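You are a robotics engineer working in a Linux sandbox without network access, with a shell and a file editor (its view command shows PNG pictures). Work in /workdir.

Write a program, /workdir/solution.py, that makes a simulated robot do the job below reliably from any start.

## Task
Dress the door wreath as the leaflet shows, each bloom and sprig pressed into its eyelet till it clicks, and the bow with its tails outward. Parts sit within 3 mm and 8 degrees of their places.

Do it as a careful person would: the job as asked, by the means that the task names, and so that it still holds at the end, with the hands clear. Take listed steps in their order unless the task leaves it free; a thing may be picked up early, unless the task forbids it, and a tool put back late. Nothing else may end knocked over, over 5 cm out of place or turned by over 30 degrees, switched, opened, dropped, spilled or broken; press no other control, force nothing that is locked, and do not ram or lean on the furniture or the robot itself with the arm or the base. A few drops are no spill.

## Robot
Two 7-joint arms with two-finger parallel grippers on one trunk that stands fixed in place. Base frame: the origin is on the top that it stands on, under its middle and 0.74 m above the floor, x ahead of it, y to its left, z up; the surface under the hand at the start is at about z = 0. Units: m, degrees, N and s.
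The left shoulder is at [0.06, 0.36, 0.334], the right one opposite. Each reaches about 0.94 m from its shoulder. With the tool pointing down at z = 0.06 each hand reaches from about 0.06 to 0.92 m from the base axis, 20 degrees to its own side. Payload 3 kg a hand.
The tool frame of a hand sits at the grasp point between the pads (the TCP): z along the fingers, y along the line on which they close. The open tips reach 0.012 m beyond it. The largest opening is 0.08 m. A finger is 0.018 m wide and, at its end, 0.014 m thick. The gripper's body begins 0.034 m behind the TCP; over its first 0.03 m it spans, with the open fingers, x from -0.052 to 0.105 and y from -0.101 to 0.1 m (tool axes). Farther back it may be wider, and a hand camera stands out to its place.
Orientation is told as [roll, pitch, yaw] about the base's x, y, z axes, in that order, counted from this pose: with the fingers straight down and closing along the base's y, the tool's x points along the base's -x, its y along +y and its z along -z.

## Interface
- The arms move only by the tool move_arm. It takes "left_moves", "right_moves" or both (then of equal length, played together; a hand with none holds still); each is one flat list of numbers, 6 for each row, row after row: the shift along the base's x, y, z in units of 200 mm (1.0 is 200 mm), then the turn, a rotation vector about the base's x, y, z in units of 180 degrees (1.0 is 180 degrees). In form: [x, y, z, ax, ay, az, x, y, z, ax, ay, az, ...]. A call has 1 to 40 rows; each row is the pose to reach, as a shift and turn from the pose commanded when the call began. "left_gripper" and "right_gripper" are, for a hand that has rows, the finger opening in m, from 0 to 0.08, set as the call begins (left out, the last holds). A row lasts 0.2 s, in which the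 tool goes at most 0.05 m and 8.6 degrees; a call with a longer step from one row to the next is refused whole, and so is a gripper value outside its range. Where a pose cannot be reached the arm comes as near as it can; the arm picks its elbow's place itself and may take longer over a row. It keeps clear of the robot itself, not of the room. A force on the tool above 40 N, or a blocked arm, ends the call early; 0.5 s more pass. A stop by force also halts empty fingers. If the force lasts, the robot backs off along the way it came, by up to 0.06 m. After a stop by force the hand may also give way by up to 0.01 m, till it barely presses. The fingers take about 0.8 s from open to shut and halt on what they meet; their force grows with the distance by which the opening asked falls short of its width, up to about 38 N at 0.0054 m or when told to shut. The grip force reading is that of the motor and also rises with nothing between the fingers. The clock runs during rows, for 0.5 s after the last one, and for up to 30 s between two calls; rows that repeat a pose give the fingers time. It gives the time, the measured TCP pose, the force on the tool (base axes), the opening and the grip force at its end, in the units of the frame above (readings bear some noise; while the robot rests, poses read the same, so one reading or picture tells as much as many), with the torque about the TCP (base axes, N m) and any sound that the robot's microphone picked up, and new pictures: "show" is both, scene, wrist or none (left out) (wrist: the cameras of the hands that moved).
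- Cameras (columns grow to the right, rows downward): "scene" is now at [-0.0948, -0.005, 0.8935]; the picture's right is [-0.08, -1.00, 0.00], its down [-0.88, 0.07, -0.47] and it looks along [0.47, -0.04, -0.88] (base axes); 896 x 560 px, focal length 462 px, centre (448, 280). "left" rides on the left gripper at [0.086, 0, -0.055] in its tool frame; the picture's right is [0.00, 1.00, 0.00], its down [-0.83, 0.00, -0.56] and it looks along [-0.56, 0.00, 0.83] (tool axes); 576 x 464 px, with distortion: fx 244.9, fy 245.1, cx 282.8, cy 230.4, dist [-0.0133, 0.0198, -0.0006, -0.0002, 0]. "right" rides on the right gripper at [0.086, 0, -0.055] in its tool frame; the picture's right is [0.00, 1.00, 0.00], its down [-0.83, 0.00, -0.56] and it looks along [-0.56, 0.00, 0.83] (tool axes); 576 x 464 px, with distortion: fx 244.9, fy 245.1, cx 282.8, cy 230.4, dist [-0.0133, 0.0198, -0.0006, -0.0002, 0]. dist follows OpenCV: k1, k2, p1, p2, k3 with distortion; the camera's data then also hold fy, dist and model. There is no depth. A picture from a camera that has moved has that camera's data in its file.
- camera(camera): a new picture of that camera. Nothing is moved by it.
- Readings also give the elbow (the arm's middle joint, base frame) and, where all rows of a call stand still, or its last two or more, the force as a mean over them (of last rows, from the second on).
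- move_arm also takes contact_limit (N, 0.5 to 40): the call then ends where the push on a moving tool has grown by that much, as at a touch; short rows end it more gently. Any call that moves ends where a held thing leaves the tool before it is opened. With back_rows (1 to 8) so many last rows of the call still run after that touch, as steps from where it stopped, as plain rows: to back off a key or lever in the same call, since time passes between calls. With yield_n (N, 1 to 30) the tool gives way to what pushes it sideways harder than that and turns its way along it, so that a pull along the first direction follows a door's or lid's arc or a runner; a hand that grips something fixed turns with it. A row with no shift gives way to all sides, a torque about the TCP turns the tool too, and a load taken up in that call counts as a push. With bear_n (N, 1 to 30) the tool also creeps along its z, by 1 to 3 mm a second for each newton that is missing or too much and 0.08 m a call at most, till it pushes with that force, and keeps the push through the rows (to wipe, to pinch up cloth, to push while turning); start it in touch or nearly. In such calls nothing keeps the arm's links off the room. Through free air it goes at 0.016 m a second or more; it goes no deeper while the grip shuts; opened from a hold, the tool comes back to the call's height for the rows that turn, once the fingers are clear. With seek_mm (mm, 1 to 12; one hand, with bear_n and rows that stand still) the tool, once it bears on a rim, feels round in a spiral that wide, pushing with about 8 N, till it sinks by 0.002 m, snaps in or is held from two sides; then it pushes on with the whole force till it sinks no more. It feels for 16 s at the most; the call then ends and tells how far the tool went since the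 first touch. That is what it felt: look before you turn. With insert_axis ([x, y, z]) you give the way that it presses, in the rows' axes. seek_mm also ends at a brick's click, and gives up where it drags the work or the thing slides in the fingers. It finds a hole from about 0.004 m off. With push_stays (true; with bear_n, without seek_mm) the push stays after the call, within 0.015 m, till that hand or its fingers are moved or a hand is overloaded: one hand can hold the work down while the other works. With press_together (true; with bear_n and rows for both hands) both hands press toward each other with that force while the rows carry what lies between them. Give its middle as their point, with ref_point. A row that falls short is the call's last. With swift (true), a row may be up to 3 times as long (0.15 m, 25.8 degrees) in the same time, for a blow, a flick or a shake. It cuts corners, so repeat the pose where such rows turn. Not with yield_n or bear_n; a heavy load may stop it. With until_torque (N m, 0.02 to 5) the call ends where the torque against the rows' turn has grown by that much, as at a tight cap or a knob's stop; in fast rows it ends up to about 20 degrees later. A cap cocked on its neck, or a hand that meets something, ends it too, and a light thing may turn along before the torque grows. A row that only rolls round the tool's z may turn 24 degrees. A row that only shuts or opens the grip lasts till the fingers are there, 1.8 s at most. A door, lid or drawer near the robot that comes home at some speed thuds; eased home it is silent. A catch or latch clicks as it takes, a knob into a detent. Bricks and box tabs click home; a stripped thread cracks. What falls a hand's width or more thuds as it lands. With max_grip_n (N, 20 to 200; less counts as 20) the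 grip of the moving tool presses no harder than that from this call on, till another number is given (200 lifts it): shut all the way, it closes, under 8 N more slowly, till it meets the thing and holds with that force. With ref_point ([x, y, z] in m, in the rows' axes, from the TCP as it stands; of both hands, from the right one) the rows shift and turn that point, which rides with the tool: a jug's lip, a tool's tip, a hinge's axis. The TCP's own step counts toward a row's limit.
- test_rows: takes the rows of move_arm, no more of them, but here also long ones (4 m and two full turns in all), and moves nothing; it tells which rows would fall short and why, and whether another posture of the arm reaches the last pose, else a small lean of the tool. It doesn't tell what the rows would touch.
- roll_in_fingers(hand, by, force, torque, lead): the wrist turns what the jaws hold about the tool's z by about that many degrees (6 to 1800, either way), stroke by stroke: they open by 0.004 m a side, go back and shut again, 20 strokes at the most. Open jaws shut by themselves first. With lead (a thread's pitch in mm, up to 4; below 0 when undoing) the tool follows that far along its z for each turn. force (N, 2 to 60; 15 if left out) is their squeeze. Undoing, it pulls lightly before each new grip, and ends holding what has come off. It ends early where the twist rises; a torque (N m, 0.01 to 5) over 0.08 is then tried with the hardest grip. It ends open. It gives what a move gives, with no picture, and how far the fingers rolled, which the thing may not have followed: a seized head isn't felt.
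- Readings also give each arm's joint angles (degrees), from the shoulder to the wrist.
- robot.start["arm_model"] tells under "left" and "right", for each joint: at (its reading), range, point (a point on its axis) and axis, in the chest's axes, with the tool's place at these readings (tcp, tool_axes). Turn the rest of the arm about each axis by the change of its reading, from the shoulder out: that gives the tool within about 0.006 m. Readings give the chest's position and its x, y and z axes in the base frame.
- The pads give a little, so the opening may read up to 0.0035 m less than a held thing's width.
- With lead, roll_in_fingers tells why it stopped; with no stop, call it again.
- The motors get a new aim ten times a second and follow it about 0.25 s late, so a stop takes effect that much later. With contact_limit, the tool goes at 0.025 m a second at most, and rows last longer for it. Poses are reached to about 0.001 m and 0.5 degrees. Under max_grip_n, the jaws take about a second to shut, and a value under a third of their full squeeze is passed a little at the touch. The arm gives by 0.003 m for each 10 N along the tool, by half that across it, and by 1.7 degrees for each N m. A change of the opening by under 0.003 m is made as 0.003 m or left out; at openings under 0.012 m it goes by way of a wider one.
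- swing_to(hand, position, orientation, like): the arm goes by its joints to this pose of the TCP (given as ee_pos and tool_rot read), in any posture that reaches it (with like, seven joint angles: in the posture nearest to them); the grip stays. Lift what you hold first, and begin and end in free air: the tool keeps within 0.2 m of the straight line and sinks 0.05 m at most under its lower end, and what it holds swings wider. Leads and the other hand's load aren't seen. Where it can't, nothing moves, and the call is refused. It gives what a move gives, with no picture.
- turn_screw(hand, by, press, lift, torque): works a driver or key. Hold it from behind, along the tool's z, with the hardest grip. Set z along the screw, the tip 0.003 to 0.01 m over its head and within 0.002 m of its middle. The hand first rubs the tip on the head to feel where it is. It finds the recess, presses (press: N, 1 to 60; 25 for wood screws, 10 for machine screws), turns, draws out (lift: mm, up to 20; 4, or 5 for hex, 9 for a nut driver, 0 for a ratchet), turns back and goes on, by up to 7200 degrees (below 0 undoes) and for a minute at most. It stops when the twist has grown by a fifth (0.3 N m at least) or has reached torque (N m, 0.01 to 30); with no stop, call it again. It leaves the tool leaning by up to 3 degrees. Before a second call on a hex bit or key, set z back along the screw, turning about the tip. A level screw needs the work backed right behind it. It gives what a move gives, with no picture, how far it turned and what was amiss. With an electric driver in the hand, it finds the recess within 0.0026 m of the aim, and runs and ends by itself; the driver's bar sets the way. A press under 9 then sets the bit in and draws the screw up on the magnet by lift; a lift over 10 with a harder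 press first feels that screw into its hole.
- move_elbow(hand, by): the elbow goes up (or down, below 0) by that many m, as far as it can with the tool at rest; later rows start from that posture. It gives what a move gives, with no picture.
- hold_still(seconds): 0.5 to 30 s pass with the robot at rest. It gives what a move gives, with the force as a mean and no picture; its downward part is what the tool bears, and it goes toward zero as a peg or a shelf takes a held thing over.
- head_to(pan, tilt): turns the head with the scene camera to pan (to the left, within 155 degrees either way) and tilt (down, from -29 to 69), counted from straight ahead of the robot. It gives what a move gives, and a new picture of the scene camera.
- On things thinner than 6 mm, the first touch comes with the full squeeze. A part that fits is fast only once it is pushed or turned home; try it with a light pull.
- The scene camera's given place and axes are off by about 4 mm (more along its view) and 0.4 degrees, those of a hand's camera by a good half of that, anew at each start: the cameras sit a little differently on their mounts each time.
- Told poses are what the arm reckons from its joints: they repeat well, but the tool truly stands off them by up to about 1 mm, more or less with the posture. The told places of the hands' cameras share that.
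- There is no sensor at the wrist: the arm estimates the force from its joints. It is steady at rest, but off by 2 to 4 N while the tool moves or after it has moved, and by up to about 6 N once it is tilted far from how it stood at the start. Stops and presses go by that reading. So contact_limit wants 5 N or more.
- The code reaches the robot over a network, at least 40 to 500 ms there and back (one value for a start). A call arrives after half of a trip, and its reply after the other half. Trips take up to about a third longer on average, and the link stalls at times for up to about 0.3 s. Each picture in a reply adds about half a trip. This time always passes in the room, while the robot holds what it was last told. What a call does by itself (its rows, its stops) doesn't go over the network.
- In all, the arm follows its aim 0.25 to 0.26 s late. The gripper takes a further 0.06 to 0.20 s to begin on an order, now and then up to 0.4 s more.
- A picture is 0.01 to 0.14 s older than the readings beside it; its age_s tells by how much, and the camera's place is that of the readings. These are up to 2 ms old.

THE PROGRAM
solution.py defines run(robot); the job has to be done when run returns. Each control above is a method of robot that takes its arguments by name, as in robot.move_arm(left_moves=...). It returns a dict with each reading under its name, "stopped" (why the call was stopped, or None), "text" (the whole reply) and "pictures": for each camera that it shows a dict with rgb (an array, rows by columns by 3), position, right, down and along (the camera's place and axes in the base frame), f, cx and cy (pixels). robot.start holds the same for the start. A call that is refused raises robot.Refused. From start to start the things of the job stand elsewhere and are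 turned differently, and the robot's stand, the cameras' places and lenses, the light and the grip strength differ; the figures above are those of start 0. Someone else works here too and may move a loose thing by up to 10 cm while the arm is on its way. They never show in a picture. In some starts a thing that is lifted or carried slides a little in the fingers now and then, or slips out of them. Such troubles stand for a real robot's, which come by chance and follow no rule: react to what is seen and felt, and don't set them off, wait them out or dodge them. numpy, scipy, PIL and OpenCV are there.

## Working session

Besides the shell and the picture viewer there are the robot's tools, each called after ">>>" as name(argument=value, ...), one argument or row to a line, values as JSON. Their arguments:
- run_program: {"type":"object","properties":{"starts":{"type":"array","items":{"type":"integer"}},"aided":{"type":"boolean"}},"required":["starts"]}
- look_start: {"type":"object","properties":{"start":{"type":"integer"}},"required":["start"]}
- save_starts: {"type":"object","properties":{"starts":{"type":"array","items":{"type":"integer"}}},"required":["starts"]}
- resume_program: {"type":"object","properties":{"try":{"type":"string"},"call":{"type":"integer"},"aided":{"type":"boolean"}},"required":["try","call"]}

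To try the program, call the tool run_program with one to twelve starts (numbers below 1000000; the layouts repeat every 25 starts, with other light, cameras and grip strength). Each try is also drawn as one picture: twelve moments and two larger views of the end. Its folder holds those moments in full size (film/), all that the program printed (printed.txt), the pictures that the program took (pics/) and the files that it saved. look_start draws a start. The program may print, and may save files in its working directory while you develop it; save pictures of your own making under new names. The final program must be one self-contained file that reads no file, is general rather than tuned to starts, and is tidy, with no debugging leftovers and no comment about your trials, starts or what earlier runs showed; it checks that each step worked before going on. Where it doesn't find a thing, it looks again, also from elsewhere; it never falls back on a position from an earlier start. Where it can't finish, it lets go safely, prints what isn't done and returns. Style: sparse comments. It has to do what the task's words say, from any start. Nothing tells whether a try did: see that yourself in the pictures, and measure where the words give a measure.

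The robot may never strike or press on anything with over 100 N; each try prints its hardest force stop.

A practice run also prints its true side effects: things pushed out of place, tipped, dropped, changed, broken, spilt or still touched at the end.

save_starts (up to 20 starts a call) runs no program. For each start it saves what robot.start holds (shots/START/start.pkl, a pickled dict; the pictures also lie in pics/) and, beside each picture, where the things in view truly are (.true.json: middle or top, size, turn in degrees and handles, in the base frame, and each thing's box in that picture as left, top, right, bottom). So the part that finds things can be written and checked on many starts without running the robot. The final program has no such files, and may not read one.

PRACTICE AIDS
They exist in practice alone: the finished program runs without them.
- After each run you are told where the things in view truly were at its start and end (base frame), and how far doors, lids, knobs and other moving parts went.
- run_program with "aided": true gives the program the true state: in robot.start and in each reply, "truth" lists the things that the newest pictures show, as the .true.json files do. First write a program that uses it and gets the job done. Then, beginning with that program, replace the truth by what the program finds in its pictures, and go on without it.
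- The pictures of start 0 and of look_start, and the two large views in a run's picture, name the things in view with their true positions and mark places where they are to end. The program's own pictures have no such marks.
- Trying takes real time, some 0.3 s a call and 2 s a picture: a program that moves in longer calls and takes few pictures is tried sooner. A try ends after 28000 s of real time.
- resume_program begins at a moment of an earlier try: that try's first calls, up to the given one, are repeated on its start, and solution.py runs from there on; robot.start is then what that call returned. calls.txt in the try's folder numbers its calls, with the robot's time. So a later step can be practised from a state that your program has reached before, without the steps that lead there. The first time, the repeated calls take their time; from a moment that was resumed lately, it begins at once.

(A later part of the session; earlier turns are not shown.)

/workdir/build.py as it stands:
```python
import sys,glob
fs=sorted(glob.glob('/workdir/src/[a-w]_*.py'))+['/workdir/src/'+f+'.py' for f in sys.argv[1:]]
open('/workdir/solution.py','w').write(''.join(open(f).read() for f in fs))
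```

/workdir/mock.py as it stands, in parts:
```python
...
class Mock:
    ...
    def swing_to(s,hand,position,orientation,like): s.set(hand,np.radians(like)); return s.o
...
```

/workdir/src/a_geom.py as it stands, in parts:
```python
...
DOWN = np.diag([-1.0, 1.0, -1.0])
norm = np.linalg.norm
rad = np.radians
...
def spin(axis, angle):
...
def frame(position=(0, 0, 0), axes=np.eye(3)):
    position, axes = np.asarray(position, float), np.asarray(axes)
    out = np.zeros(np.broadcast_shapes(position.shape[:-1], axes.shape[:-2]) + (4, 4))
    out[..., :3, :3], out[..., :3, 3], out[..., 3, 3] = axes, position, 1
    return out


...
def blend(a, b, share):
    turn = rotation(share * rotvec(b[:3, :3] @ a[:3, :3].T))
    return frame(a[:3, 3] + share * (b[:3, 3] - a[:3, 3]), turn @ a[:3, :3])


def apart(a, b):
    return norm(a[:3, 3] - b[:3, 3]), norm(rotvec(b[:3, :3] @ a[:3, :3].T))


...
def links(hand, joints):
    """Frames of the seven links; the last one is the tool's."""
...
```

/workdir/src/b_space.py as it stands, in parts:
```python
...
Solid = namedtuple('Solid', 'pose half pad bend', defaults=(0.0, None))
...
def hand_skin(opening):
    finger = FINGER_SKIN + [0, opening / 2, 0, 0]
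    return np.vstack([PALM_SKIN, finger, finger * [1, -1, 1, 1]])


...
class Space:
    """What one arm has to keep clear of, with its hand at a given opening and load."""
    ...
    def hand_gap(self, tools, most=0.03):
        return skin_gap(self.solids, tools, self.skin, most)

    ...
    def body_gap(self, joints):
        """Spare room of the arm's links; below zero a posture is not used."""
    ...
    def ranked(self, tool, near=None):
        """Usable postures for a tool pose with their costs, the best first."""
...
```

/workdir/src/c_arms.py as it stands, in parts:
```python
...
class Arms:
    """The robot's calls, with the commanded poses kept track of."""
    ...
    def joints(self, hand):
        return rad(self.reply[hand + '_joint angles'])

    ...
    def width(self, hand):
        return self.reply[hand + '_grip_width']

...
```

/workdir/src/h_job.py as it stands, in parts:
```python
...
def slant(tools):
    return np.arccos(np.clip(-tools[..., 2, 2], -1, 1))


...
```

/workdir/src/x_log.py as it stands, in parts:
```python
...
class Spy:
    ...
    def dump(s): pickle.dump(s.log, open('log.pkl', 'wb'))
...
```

View /workdir/runs/021_start2/film.png

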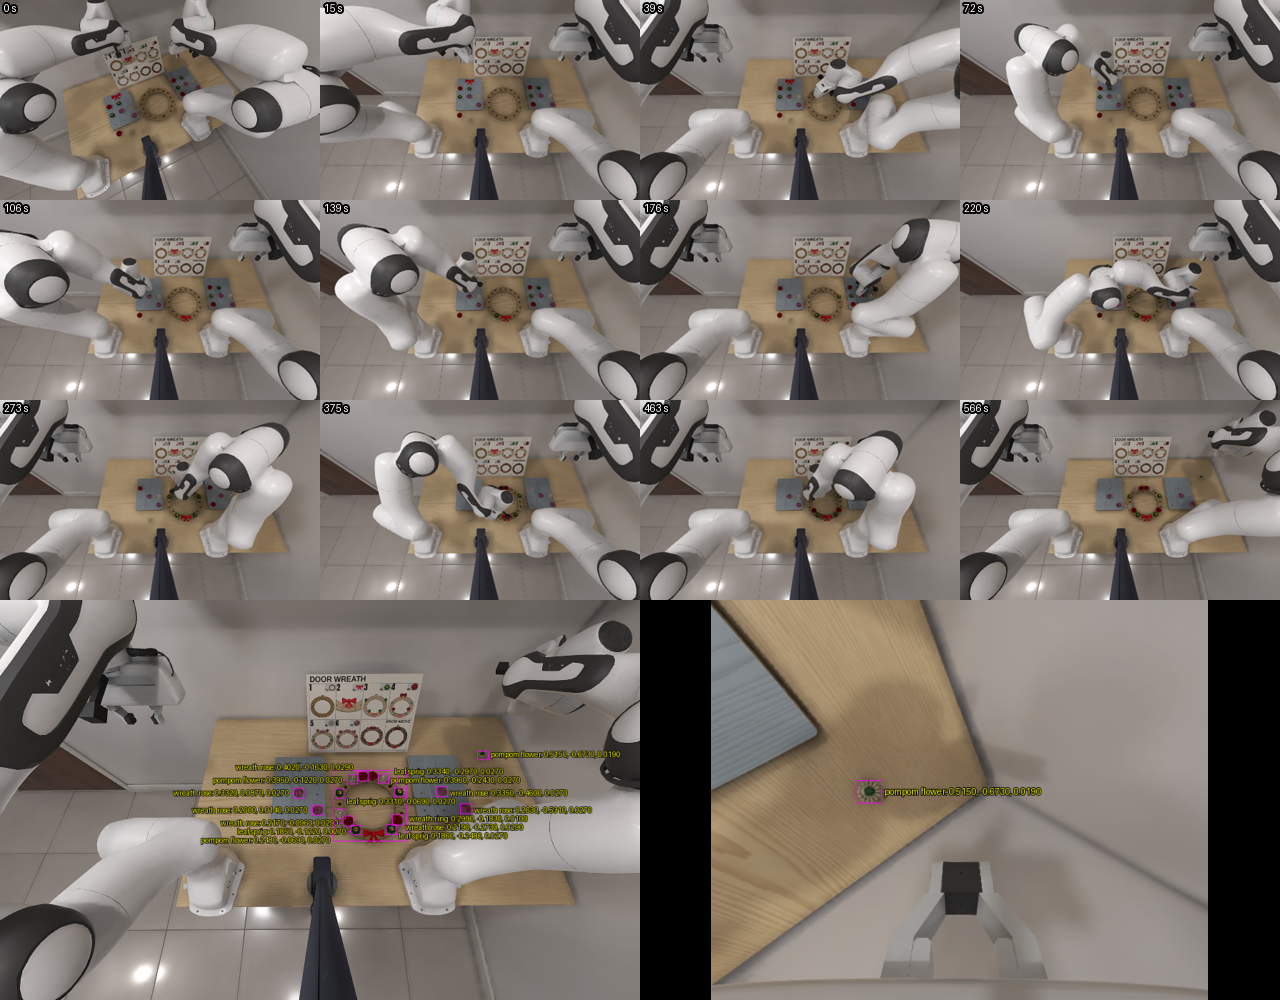

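```bash
cd /workdir && cat > L <<'E'
#!/bin/bash
# L run start [from-line-regex]
grep -v "^  File\|^        \|stopped in row\|^    [a-z~^]" /workdir/runs/$(printf %03d $1)_start$2/dev.txt | cut -c1-${W:-170}
E
chmod +x L; ./L 21 2 | grep -v "measure\|feel\|check_ring" | head -60; ./L 21 2 | tail -32; tail -22 runs/021_start2/calls.txt | cut -c1-250
```

```text
#7 t10 survey (2.5s) red[184 152] pom[150  74] pom[ 174 -516] n=17
#22 t45 calibrate (1.7s) x [-2.4  1.3  6.1  0.8 -2.4  1.5 -4.2 -2.3 -1.3  0.9 -2.5 -0.8 -0.1 -8.4 -6.3] px 0.17 n 87
#26 t53 plan_grip (0.1s) left lean 0 slant 0 cost 1.9 q [ 33  14   0 137   0  28  33]
      go {'contact_limit': 8} ok True off [-0.1  0.3 -0.3] F [ 0.6 -1.6  2.8] 
      go {'contact_limit': 7} ok False off [-0.1 -0.1  3.9] F [ 1.1 -1.1  4. ] 
      go {'seek_mm': 4} ok False off [ 3.2  1.1 -6.8] F [-0.7 -0.5  3.8] 
      go {'contact_limit': 26} ok True off [ 0.  -0.3  6.2] F [-2.6  6.1 18.5] 
      go {'contact_limit': 14} ok True off [-0.1 -0.5  6.5] F [-1.1  6.3 21.1] snap
#50 t97 insert (0.3s) True seat 0 bow cost 2.3 ==========
#50 t97 plan_grip (0.8s) left lean -5 slant 5 cost 2.2 q [  13   -5   24  164   12   24 -154]
      go {'contact_limit': 8} ok True off [-0.1  0.  -0.2] F [1.3 0.  1.8] 
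      go {'contact_limit': 7} ok True off [-0.2  0.2  1.2] F [-0.8 -0.2  6.5] 
      go {'contact_limit': 26} ok True off [-0.4 -0.2  2.6] F [-0.9  1.8 10. ] snap
#69 t129 insert (0.2s) True seat 2 sprig cost 1.8 ==========
#69 t129 plan_grip (0.9s) left lean -5 slant 5 cost 2.2 q [ 72   9 -32 148   0  24 101]
      go {'contact_limit': 8} ok True off [ 0.2 -0.4  0.4] F [ 0.7 -0.1  3.1] 
      go {'contact_limit': 7} ok True off [ 0.  -0.3  1.7] F [-0.8  1.5  6.8] 
      go {'contact_limit': 26} ok True off [ 0.2 -0.5  6.7] F [-2.5  5.  16.1] 
      go {'contact_limit': 14} ok True off [ 0.  -0.8  7. ] F [-1.3  2.8 15.2] snap
#89 t162 insert (0.3s) True seat 9 sprig cost 1.6 ==========
#89 t162 plan_grip (0.8s) right lean -5 slant 5 cost 2.1 q [-12  -2  -2 163  15  18 -89]
      go {'contact_limit': 8} ok True off [-0.1  0.2 -0.2] F [ 0.  -0.8  0.3] 
      go {'contact_limit': 7} ok True off [-0.2 -0.1  0.8] F [-2.3  0.2  5. ] 
      go {'contact_limit': 26} ok True off [ 0.1 -0.1  2.5] F [-3.8 -2.   8.4] snap
#109 t194 insert (0.2s) True seat 10 sprig cost 1.7 ==========
#109 t194 plan_grip (2.2s) left lean -5 slant 5 cost 2.0 q [ 62  62  15  55 -19  60  48]
      go {'contact_limit': 8} ok True off [0.6 0.2 0.6] F [ 0.8 -0.7  2.9] 
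      go {'contact_limit': 7} ok True off [1.  0.3 1.8] F [0.  0.8 5.4] 
      go {'contact_limit': 26} ok True off [ 1.2 -0.1  7.3] F [-1.1  6.1 17.1] 
      go {'contact_limit': 14} ok True off [ 1.2 -0.4  7.9] F [-0.1  3.5 17.1] snap
#133 t237 insert (0.6s) True seat 1 sprig cost 1.9 ==========
#140 t250 plan_grip (1.0s) right lean -10 slant 10 cost 1.2 q [  65   19    8  130   12   33 -114]
      go {'contact_limit': 8} ok True off [ 0.2 -0.1 -0.4] F [-2.  -0.6  0.9] 
      go {'contact_limit': 7} ok True off [ 0.2 -0.1  0.9] F [-2.5 -1.1  5.1] 
      go {'contact_limit': 26} ok True off [ 0.4 -0.3  2.2] F [-3.5 -1.5  8.3] snap
#159 t281 insert (0.2s) True seat 16 red rose cost 1.6 ==========
#159 t281 plan_grip (0.9s) right lean -10 slant 10 cost 1.9 q [ 99  25 -88 160  37  28  80]
#163 t287 plan_grip (0.4s) right lean -30 slant 42 cost 4.2 q [ 19   5  -8 151 -47  54 -22]
#166 t293 plan_grip (0.8s) right lean -10 slant 10 cost 1.8 q [ -11   -3    6  161   17   28 -142]
      go {'contact_limit': 8} ok True off [ 0.2 -0.1 -0. ] F [-2.8 -0.9 -0.8] 
      go {'contact_limit': 7} ok True off [-0.1 -0.7  0.9] F [-3.6 -0.1  4. ] 
      go {'contact_limit': 26} ok True off [ 0.1 -0.3  2. ] F [-2.7 -0.1  9. ] snap
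#185 t326 insert (0.5s) True seat 15 red rose cost 1.8 ==========
#185 t326 plan_grip (1.0s) left lean -10 slant 10 cost 2.0 q [ 53  68  39  52 -28  71 -98]
      go {'contact_limit': 8} ok True off [ 0.2  0.7 -0.3] F [ 0.1 -0.7  1.8] 
      go {'contact_limit': 7} ok False off [-0.1  0.4  3.7] F [ 0.5 -1.   1.7] 
   #204 ! move_arm ['the left tool went since the first touch: [0.0014, -0.0048, -0.0034]']
      go {'seek_mm': 4} ok True off [ 1.2 -4.8 -6.3] F [3.8 2.9 9.1] 
      go {'contact_limit': 26} ok True off [ 0.2 -0.3  3. ] F [ 3.1  3.8 19.2] snap
#209 t383 insert (0.2s) True seat 4 red rose cost 1.6 ==========
#209 t383 plan_grip (0.6s) left lean -10 slant 10 cost 1.9 q [ 81   2 -51 158 -23  16  82]
      go {'contact_limit': 8} ok True off [ 0.  -0.1  0.3] F [ 0.5 -2.4  1.4] 
      go {'contact_limit': 7} ok True off [0.3 0.1 1.4] F [-0.1  0.9  5.4] 
      go {'contact_limit': 26} ok True off [ 0.4 -0.   5.7] F [ 0.   5.7 16.7] 
      go {'contact_limit': 14} ok True off [ 0.4 -0.2  6.3] F [-1.8  6.  17.7] snap
#231 t421 insert (0.4s) True seat 3 red rose cost 2.2 ==========
#238 t435 plan_grip (0.8s) right lean -10 slant 10 cost 1.4 q [  18   16   53  146   -9   27 -100]
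      go {'contact_limit': 8} ok True off [-0.1  0.1 -0.1] F [-2.5 -0.4  1.3] 
      go {'contact_limit': 7} ok True off [-0.2  0.5  1.3] F [-2.6 -1.7  5.9] 
      go {'contact_limit': 26} ok True off [0.1 0.6 3. ] F [-3.7 -1.2  9.9] snap
#285 t512 insert (0.4s) True seat 6 pompom cost 1.7 ==========
#285 t512 plan_grip (0.8s) right lean -10 slant 10 cost 2.1 q [ -49   -6   18  166   27   25 -131]
#288 t518 measure (0.2s) pompom tilt 0 /0 err [-0.2 -1.3 -0.5] at [ 334 -533   31] fits [0.85] pic 75
#290 t520 measure (0.4s) pompom tilt 0 /0 err [-0.3 -1.4 -0.5] at [ 334 -533   31] fits [0.86 0.85] pic 76
      go {'contact_limit': 8} ok True off [-0.  -0.1 -0.5] F [-2.9 -1.4  0.4] 
#294 t527 feel (0.1s) tilt 0 /2 err [-0.4 -1.9  1.4] tip moved [-0.1 -0.2 -1.3] core [-0.  -0.2 -1.3] turn 0.1 fit 0.77 w 35.6 pic 77
#296 t530 feel (0.0s) tilt 2 /1 err [ 0.6 -1.2  0.9] tip moved [-0.1 -0.4  0.8] core [0.  0.3 0.8] turn 1.7 fit 0.79 w 35.6 pic 78
#296 t530 check_ring (0.0s) n 4 seat 13 moved [-0.2  0.5]
#297 t532 feel (0.0s) tilt 2 /2 err [ 0.8 -1.5  1.4] tip moved [-0.1  0.3 -0.2] core [ 0.  -0.4 -0.3] turn 1.6 fit 0.55 w 35.6 pic 79
#297 t532 check_ring (0.0s) n 3 seat 13 moved [ 0.7 -1. ]
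      go {'contact_limit': 7} ok True off [-0.3 -0.1  1.5] F [-3.5 -0.9  6.2] 
      go {'contact_limit': 26} ok True off [-0.  -0.   3.6] F [-3.9 -2.2 11.1] snap
#304 t540 insert (0.2s) True seat 13 pompom cost 2.1 ==========
#304 t540 plan_grip (1.0s) right lean -10 slant 10 cost 1.9 q [ 52   9   2 150  14  11 -33]
#307 t546 measure (0.2s) pompom tilt 0 /0 err [ 1.9 -1.2 -0.5] at [333  13  31] fits [0.86] pic 80
#309 t548 measure (0.5s) pompom tilt 0 /0 err [ 1.8 -1.7 -0.5] at [333  13  31] fits [0.87 0.84] pic 81
      go {'contact_limit': 8} ok True off [-0.2  0.1  0.4] F [-2.4 -0.1  0.7] 
#313 t555 feel (0.1s) tilt 1 /1 err [ 0.7 -1.9  1.1] tip moved [-0.1 -0.4 -1.4] core [-0.   0.2 -1.5] turn 1.4 fit 0.77 w 35.6 pic 82
  insert: Setback the right arm refused its way
   #322 ! swing_to ['heard: thud', 'stopped (right hand): the held thing left the tool; the commanded pose is now the measured one']
  set_down: Setback the right arm was stopped on its way
Traceback (most recent call last):
<run_path>.Setback: the right arm refused its way

During handling of the above exception, another exception occurred:

Traceback (most recent call last):
<run_path>.Setback: the right arm was stopped on its way

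END t 565.6 calls 322
295 530.4 s move_arm
296 531.7 s move_arm
297 532.8 s move_arm
298 534.0 s move_arm
299 535.4 s move_arm
300 536.4 s move_arm
301 537.6 s move_arm
302 539.0 s move_arm
303 540.4 s move_arm
304 542.4 s move_arm
305 545.1 s swing_to
306 545.9 s move_arm
307 546.6 s test_rows
308 547.8 s move_arm
309 550.5 s move_arm
310 552.2 s move_arm
311 553.4 s move_arm
312 554.8 s move_arm
313 557.3 s swing_to
314 560.0 s swing_to
315 564.2 s swing_to
316 565.6 s swing_to
```

```bash
cd /workdir && tail -12 runs/021_start13/calls.txt; cat > src/x_sw.py <<'E'

def run(robot):
    np.set_printoptions(linewidth=200, suppress=True, precision=3)
    A = Arms(robot); h = 'left'
    q0 = A.joints(h); print('q0', np.degrees(q0), A.width(h))
    def sw(q):
        t = links(h, q)[6]; t0 = A.reply['time']
        try:
            A.reply = robot.swing_to(hand=h, position=t[:3, 3].tolist(), orientation=Rotation.from_matrix(t[:3, :3] @ DOWN).as_euler('xyz', degrees=True).tolist(), like=np.degrees(q).tolist())
            print('ok', np.degrees(q).round(), 'dev', np.abs(np.degrees(A.joints(h) - q)).max().round(1), 'dt %.1f' % (A.reply['time'] - t0), t[:3, 3], 'slant %.0f' % np.degrees(slant(t)), A.reply['stopped']); return True
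        except robot.Refused as x:
            print('NO', np.degrees(q).round(), t[:3, 3], 'slant %.0f' % np.degrees(slant(t)), x); return False
    g = rad([8, -6, 24, 154, 66, 19, -92])
    for s in (1, .8, .6, .4, .2, .1, .03):
        if sw(q0 + s * (g - q0)): break
    for s in np.arange(.1, 1.01, .1):
        sw(q0 + s * (g - q0))
    for s in (0, .2, .4, .6):
        if sw(q0 + s * (g - q0)): break
E
python build.py x_sw
```

```text
209 438.2 s swing_to
210 443.5 s swing_to
211 445.7 s swing_to
212 448.1 s swing_to
213 449.0 s move_arm
214 449.9 s test_rows
215 451.3 s move_arm
216 454.5 s move_arm
217 456.4 s move_arm
218 457.8 s move_arm
219 459.3 s move_arm
220 462.9 s swing_to
```

>>> resume_program(
  try="021_start13",
  call=220,
  aided=true,
)

```text
start 13: the program ran to its end; ended at 497 s after 16 calls; force stops 0; side effects: wr red9 is still touched; picture: runs/022_start13/film.png
truly, at the start (base frame, m): wreath ring middle [0.355, 0.122, 0.01], turned -88.0 degrees; wreath rose middle [0.257, -0.078, 0.027], turned -90.0 degrees; pompom flower middle [0.329, -0.222, 0.025], turned -90.0 degrees; wreath rose middle [0.259, 0.333, 0.027], turned -91.0 degrees; leaf sprig middle [0.405, 0.402, 0.025], turned -91.0 degrees; wreath rose middle [0.329, -0.15, 0.027], turned -90.0 degrees; pompom flower middle [0.261, 0.405, 0.025], turned -91.0 degrees; wreath rose middle [0.407, 0.474, 0.027], turned -91.0 degrees; leaf sprig middle [0.329, -0.078, 0.025], turned -90.0 degrees; pompom flower middle [0.331, 0.331, 0.025], turned -91.0 degrees; wreath rose middle [0.167, -0.124, 0.021], turned 100.0 degrees; leaf sprig middle [0.401, -0.15, 0.025], turned -90.0 degrees; wreath rose middle [0.333, 0.403, 0.027], turned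 -91.0 degrees; pompom flower middle [0.181, -0.223, 0.019], turned 124.0 degrees; wreath rose middle [0.401, -0.078, 0.027], turned -90.0 degrees; wreath bow middle [0.467, 0.4, 0.021], turned -91.0 degrees
truly, at the end (base frame, m): wreath ring middle [0.355, 0.121, 0.01], turned -89.0 degrees; leaf sprig middle [0.391, 0.008, 0.027], turned 109.0 degrees; wreath rose middle [0.257, -0.078, 0.027], turned -90.0 degrees; pompom flower middle [0.329, -0.222, 0.025], turned -90.0 degrees; wreath rose middle [0.259, 0.333, 0.027], turned -91.0 degrees; leaf sprig middle [0.242, 0.056, 0.032], turned -13.0 degrees; wreath rose middle [0.329, -0.15, 0.027], turned -90.0 degrees; pompom flower middle [0.261, 0.405, 0.025], turned -91.0 degrees; wreath rose middle [0.406, 0.474, 0.027], turned -91.0 degrees; leaf sprig middle [0.239, 0.181, 0.032], turned -144.0 degrees; pompom flower middle [0.331, 0.331, 0.025], turned -91.0 degrees; wreath rose middle [0.167, -0.124, 0.021], turned 100.0 degrees; leaf sprig middle [0.385, 0.236, 0.027], turned -90.0 degrees; wreath rose middle [0.333, 0.403, 0.027], turned -91.0 degrees; pompom flower middle [0.181, -0.223, 0.019], turned 124.0 degrees; wreath rose middle [0.401, -0.078, 0.027], turned -90.0 degrees
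q0 [-28.8 -17.9  34.6 162.4 139.   -4.7  -1.3] 0.0339
NO [  8.  -6.  24. 154.  66.  19. -92.] [0.449 0.142 0.185] slant 27 it found no way there; nothing moved
NO [  1.  -8.  26. 156.  81.  14. -74.] [0.469 0.204 0.192] slant 31 it found no way there; nothing moved
NO [ -7. -11.  28. 157.  95.  10. -56.] [0.471 0.271 0.196] slant 33 it found no way there; nothing moved
ok [-14. -13.  30. 159. 110.   5. -38.] dev 1.2 dt 3.3 [0.456 0.335 0.195] slant 34 None
ok [-25. -17.  34. 162. 132.  -2. -10.] dev 2.7 dt 1.6 [0.404 0.413 0.189] slant 33 None
ok [-21. -16.  32. 161. 124.   0. -19.] dev 1.8 dt 1.2 [0.424 0.391 0.191] slant 33 None
ok [-18. -14.  31. 160. 117.   2. -29.] dev 1.1 dt 1.2 [0.442 0.365 0.194] slant 34 None
ok [-14. -13.  30. 159. 110.   5. -38.] dev 1.2 dt 1.2 [0.456 0.335 0.195] slant 34 None
ok [-10. -12.  29. 158. 103.   7. -47.] dev 1.4 dt 1.2 [0.466 0.304 0.196] slant 34 None
ok [ -7. -11.  28. 157.  95.  10. -56.] dev 1.9 dt 1.2 [0.471 0.271 0.196] slant 33 None
ok [ -3. -10.  27. 157.  88.  12. -65.] dev 4.0 dt 1.2 [0.472 0.237 0.194] slant 32 None
ok [  1.  -8.  26. 156.  81.  14. -74.] dev 0.8 dt 1.1 [0.469 0.204 0.192] slant 31 None
ok [  4.  -7.  25. 155.  73.  17. -83.] dev 1.5 dt 1.2 [0.461 0.172 0.189] slant 29 None
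ok [  8.  -6.  24. 154.  66.  19. -92.] dev 3.6 dt 1.2 [0.449 0.142 0.185] slant 27 None
NO [-29. -18.  35. 162. 139.  -5.  -1.] [0.381 0.431 0.185] slant 32 it found no way there; nothing moved
ok [-21. -16.  32. 161. 124.   0. -19.] dev 1.9 dt 4.7 [0.424 0.391 0.191] slant 33 None
```

```bash
cd /workdir && cat > t.py <<'E'
from dev import *
q0=rad([-28.8,-17.9,34.6,162.4,139.,-4.7,-1.3]); g=rad([8,-6,24,154,66,19,-92])
def prof(h,a,b):
    T=links(h,np.linspace(a,b,21))[6]; u=T[:,2,:3]
    ang=lambda v:np.degrees(np.arccos(np.clip(u@v,-1,1)))
    dev=[np.degrees(apart(T[i],blend(T[0],T[-1],i/20))[1]) for i in range(21)]
    return 'g-change end %.0f max %.0f  off-both %.0f  dev %.0f turn %.0f slant %.0f %.0f max %.0f stray %.3f'%(ang(u[0])[-1],ang(u[0]).max(),np.minimum(ang(u[0]),ang(u[-1])).max(),max(dev),np.degrees(apart(T[0],T[-1])[1]),*np.degrees(np.arccos(-T[[0,-1],2,2])),np.degrees(np.arccos(-T[:,2,2])).max(),norm(T[:,:3,3]-np.linspace(T[0,:3,3],T[-1,:3,3],21),axis=1).max())
for a,b,r in ((0,1,'NO'),(0,.8,'NO'),(0,.6,'NO'),(0,.4,'ok'),(1,0,'NO'),(1,.2,'ok')):
    print(a,b,r,prof('left',q0+a*(g-q0),q0+b*(g-q0)))
for g in ([14,-15,41,141,73,-1,-80],[39,-24,20,148,136,3,-159],[-77,5,31,151,-22,37,-207],[-47,-16,40,148,80,-2,-73],[-35,-14,33,151,75,2,-58]): print('NO',prof('left',q0,rad(g)))
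E
python t.py
```

```text
0 1 NO g-change end 48 max 48  off-both 27  dev 180 turn 174 slant 32 27 max 34 stray 0.054
0 0.8 NO g-change end 43 max 43  off-both 23  dev 6 turn 150 slant 32 31 max 34 stray 0.036
0 0.6 NO g-change end 35 max 35  off-both 18  dev 3 turn 112 slant 32 33 max 34 stray 0.021
0 0.4 ok g-change end 24 max 24  off-both 12  dev 1 turn 75 slant 32 34 max 34 stray 0.009
1 0 NO g-change end 48 max 48  off-both 27  dev 180 turn 174 slant 27 32 max 34 stray 0.054
1 0.2 ok g-change end 41 max 41  off-both 22  dev 6 turn 149 slant 27 33 max 34 stray 0.035
NO g-change end 76 max 76  off-both 43  dev 179 turn 177 slant 32 52 max 52 stray 0.091
NO g-change end 84 max 84  off-both 47  dev 178 turn 161 slant 32 57 max 57 stray 0.072
NO g-change end 39 max 50  off-both 27  dev 177 turn 65 slant 32 15 max 33 stray 0.103
NO g-change end 67 max 67  off-both 37  dev 4 turn 121 slant 32 46 max 46 stray 0.009
NO g-change end 56 max 56  off-both 30  dev 2 turn 114 slant 32 41 max 41 stray 0.011
```

```bash
cd /workdir && cat > src/x_sw.py <<'E'

def run(robot):
    import pickle
    np.set_printoptions(linewidth=200, suppress=True, precision=3)
    A = Arms(robot); h = 'left'; out = []
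    rnd = np.random.default_rng(1)
    S = Space(h, [Solid(frame((0, 0, -1)), (2, 2, 1.09)), Solid(frame((1.55, 0, 0)), (1, 2, 2)), Solid(frame((0, 0, 1.68)), (2, 2, 1))][:2], A.joints('right'), hand_skin(.04))
    while len(out) < 170:
        q0 = A.joints(h)
        t = frame((rnd.uniform(.25, .45), rnd.uniform(0, .6), rnd.uniform(.15, .3)), spin(2, rnd.uniform(0, 7)) @ spin(1, rnd.uniform(0, .8)) @ spin(2, rnd.uniform(0, 7)) @ DOWN)
        opts = S.ranked(t)[0]
        if not len(opts): continue
        q = opts[rnd.integers(len(opts))]; q = q0 + (q - q0) * rnd.choice([.4, .7, 1])
        line = np.linspace(q0, q, 30); T = links(h, line)[6]
        if S.body_gap(line).min() < .004 or S.hand_gap(T).min() < .01 or T[:, 2, 3].max() > .45 or abs(q[1]) > 1.1: continue
        if norm(T[:, :3, 3] - np.linspace(T[0, :3, 3], T[-1, :3, 3], 30), axis=1).max() > .12 or T[:, 2, 3].min() < T[[0, -1], 2, 3].min() - .03: continue
        t = T[-1]; t0 = A.reply['time']
        try:
            A.reply = robot.swing_to(hand=h, position=t[:3, 3].tolist(), orientation=Rotation.from_matrix(t[:3, :3] @ DOWN).as_euler('xyz', degrees=True).tolist(), like=np.degrees(q).tolist())
            out.append((q0, q, True, A.joints(h), A.reply['time'] - t0, A.width(h), A.reply['stopped']))
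        except robot.Refused as x:
            out.append((q0, q, False, q0, 0, A.width(h), str(x)))
    pickle.dump(out, open('sw.pkl', 'wb')); print(sum(o[2] for o in out))
E
python build.py x_sw
```

```text
(no output)
```

>>> resume_program(
  try="021_start13",
  call=220,
  aided=true,
)

```text
start 13: the program ran to its end; ended at 949 s after 170 calls; force stops 0; side effects: wr red9 on the floor; picture: runs/023_start13/film.png
truly, at the start (base frame, m): wreath ring middle [0.355, 0.122, 0.01], turned -88.0 degrees; wreath rose middle [0.257, -0.078, 0.027], turned -90.0 degrees; pompom flower middle [0.329, -0.222, 0.025], turned -90.0 degrees; wreath rose middle [0.259, 0.333, 0.027], turned -91.0 degrees; leaf sprig middle [0.405, 0.402, 0.025], turned -91.0 degrees; wreath rose middle [0.329, -0.15, 0.027], turned -90.0 degrees; pompom flower middle [0.261, 0.405, 0.025], turned -91.0 degrees; wreath rose middle [0.407, 0.474, 0.027], turned -91.0 degrees; leaf sprig middle [0.329, -0.078, 0.025], turned -90.0 degrees; pompom flower middle [0.331, 0.331, 0.025], turned -91.0 degrees; wreath rose middle [0.167, -0.124, 0.021], turned 100.0 degrees; leaf sprig middle [0.401, -0.15, 0.025], turned -90.0 degrees; wreath rose middle [0.333, 0.403, 0.027], turned -91.0 degrees; pompom flower middle [0.181, -0.223, 0.019], turned 124.0 degrees; wreath rose middle [0.401, -0.078, 0.027], turned -90.0 degrees; wreath bow middle [0.467, 0.4, 0.021], turned -91.0 degrees
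truly, at the end (base frame, m): wreath ring middle [0.355, 0.121, 0.01], turned -89.0 degrees; leaf sprig middle [0.391, 0.008, 0.027], turned 109.0 degrees; wreath rose middle [0.257, -0.078, 0.027], turned -90.0 degrees; pompom flower middle [0.329, -0.222, 0.025], turned -90.0 degrees; wreath rose middle [0.259, 0.333, 0.027], turned -91.0 degrees; leaf sprig middle [0.242, 0.056, 0.032], turned -13.0 degrees; wreath rose middle [0.329, -0.15, 0.027], turned -90.0 degrees; pompom flower middle [0.261, 0.405, 0.025], turned -91.0 degrees; wreath rose middle [0.406, 0.474, 0.027], turned -91.0 degrees; leaf sprig middle [0.239, 0.181, 0.032], turned -144.0 degrees; wreath rose middle [-0.23, -0.194, -0.726], turned -152.0 degrees; pompom flower middle [0.331, 0.331, 0.025], turned -91.0 degrees; wreath rose middle [0.17, -0.144, 0.014], turned -153.0 degrees; leaf sprig middle [0.385, 0.236, 0.027], turned -90.0 degrees; wreath rose middle [0.333, 0.403, 0.027], turned -91.0 degrees; pompom flower middle [0.181, -0.223, 0.019], turned 124.0 degrees
156
```

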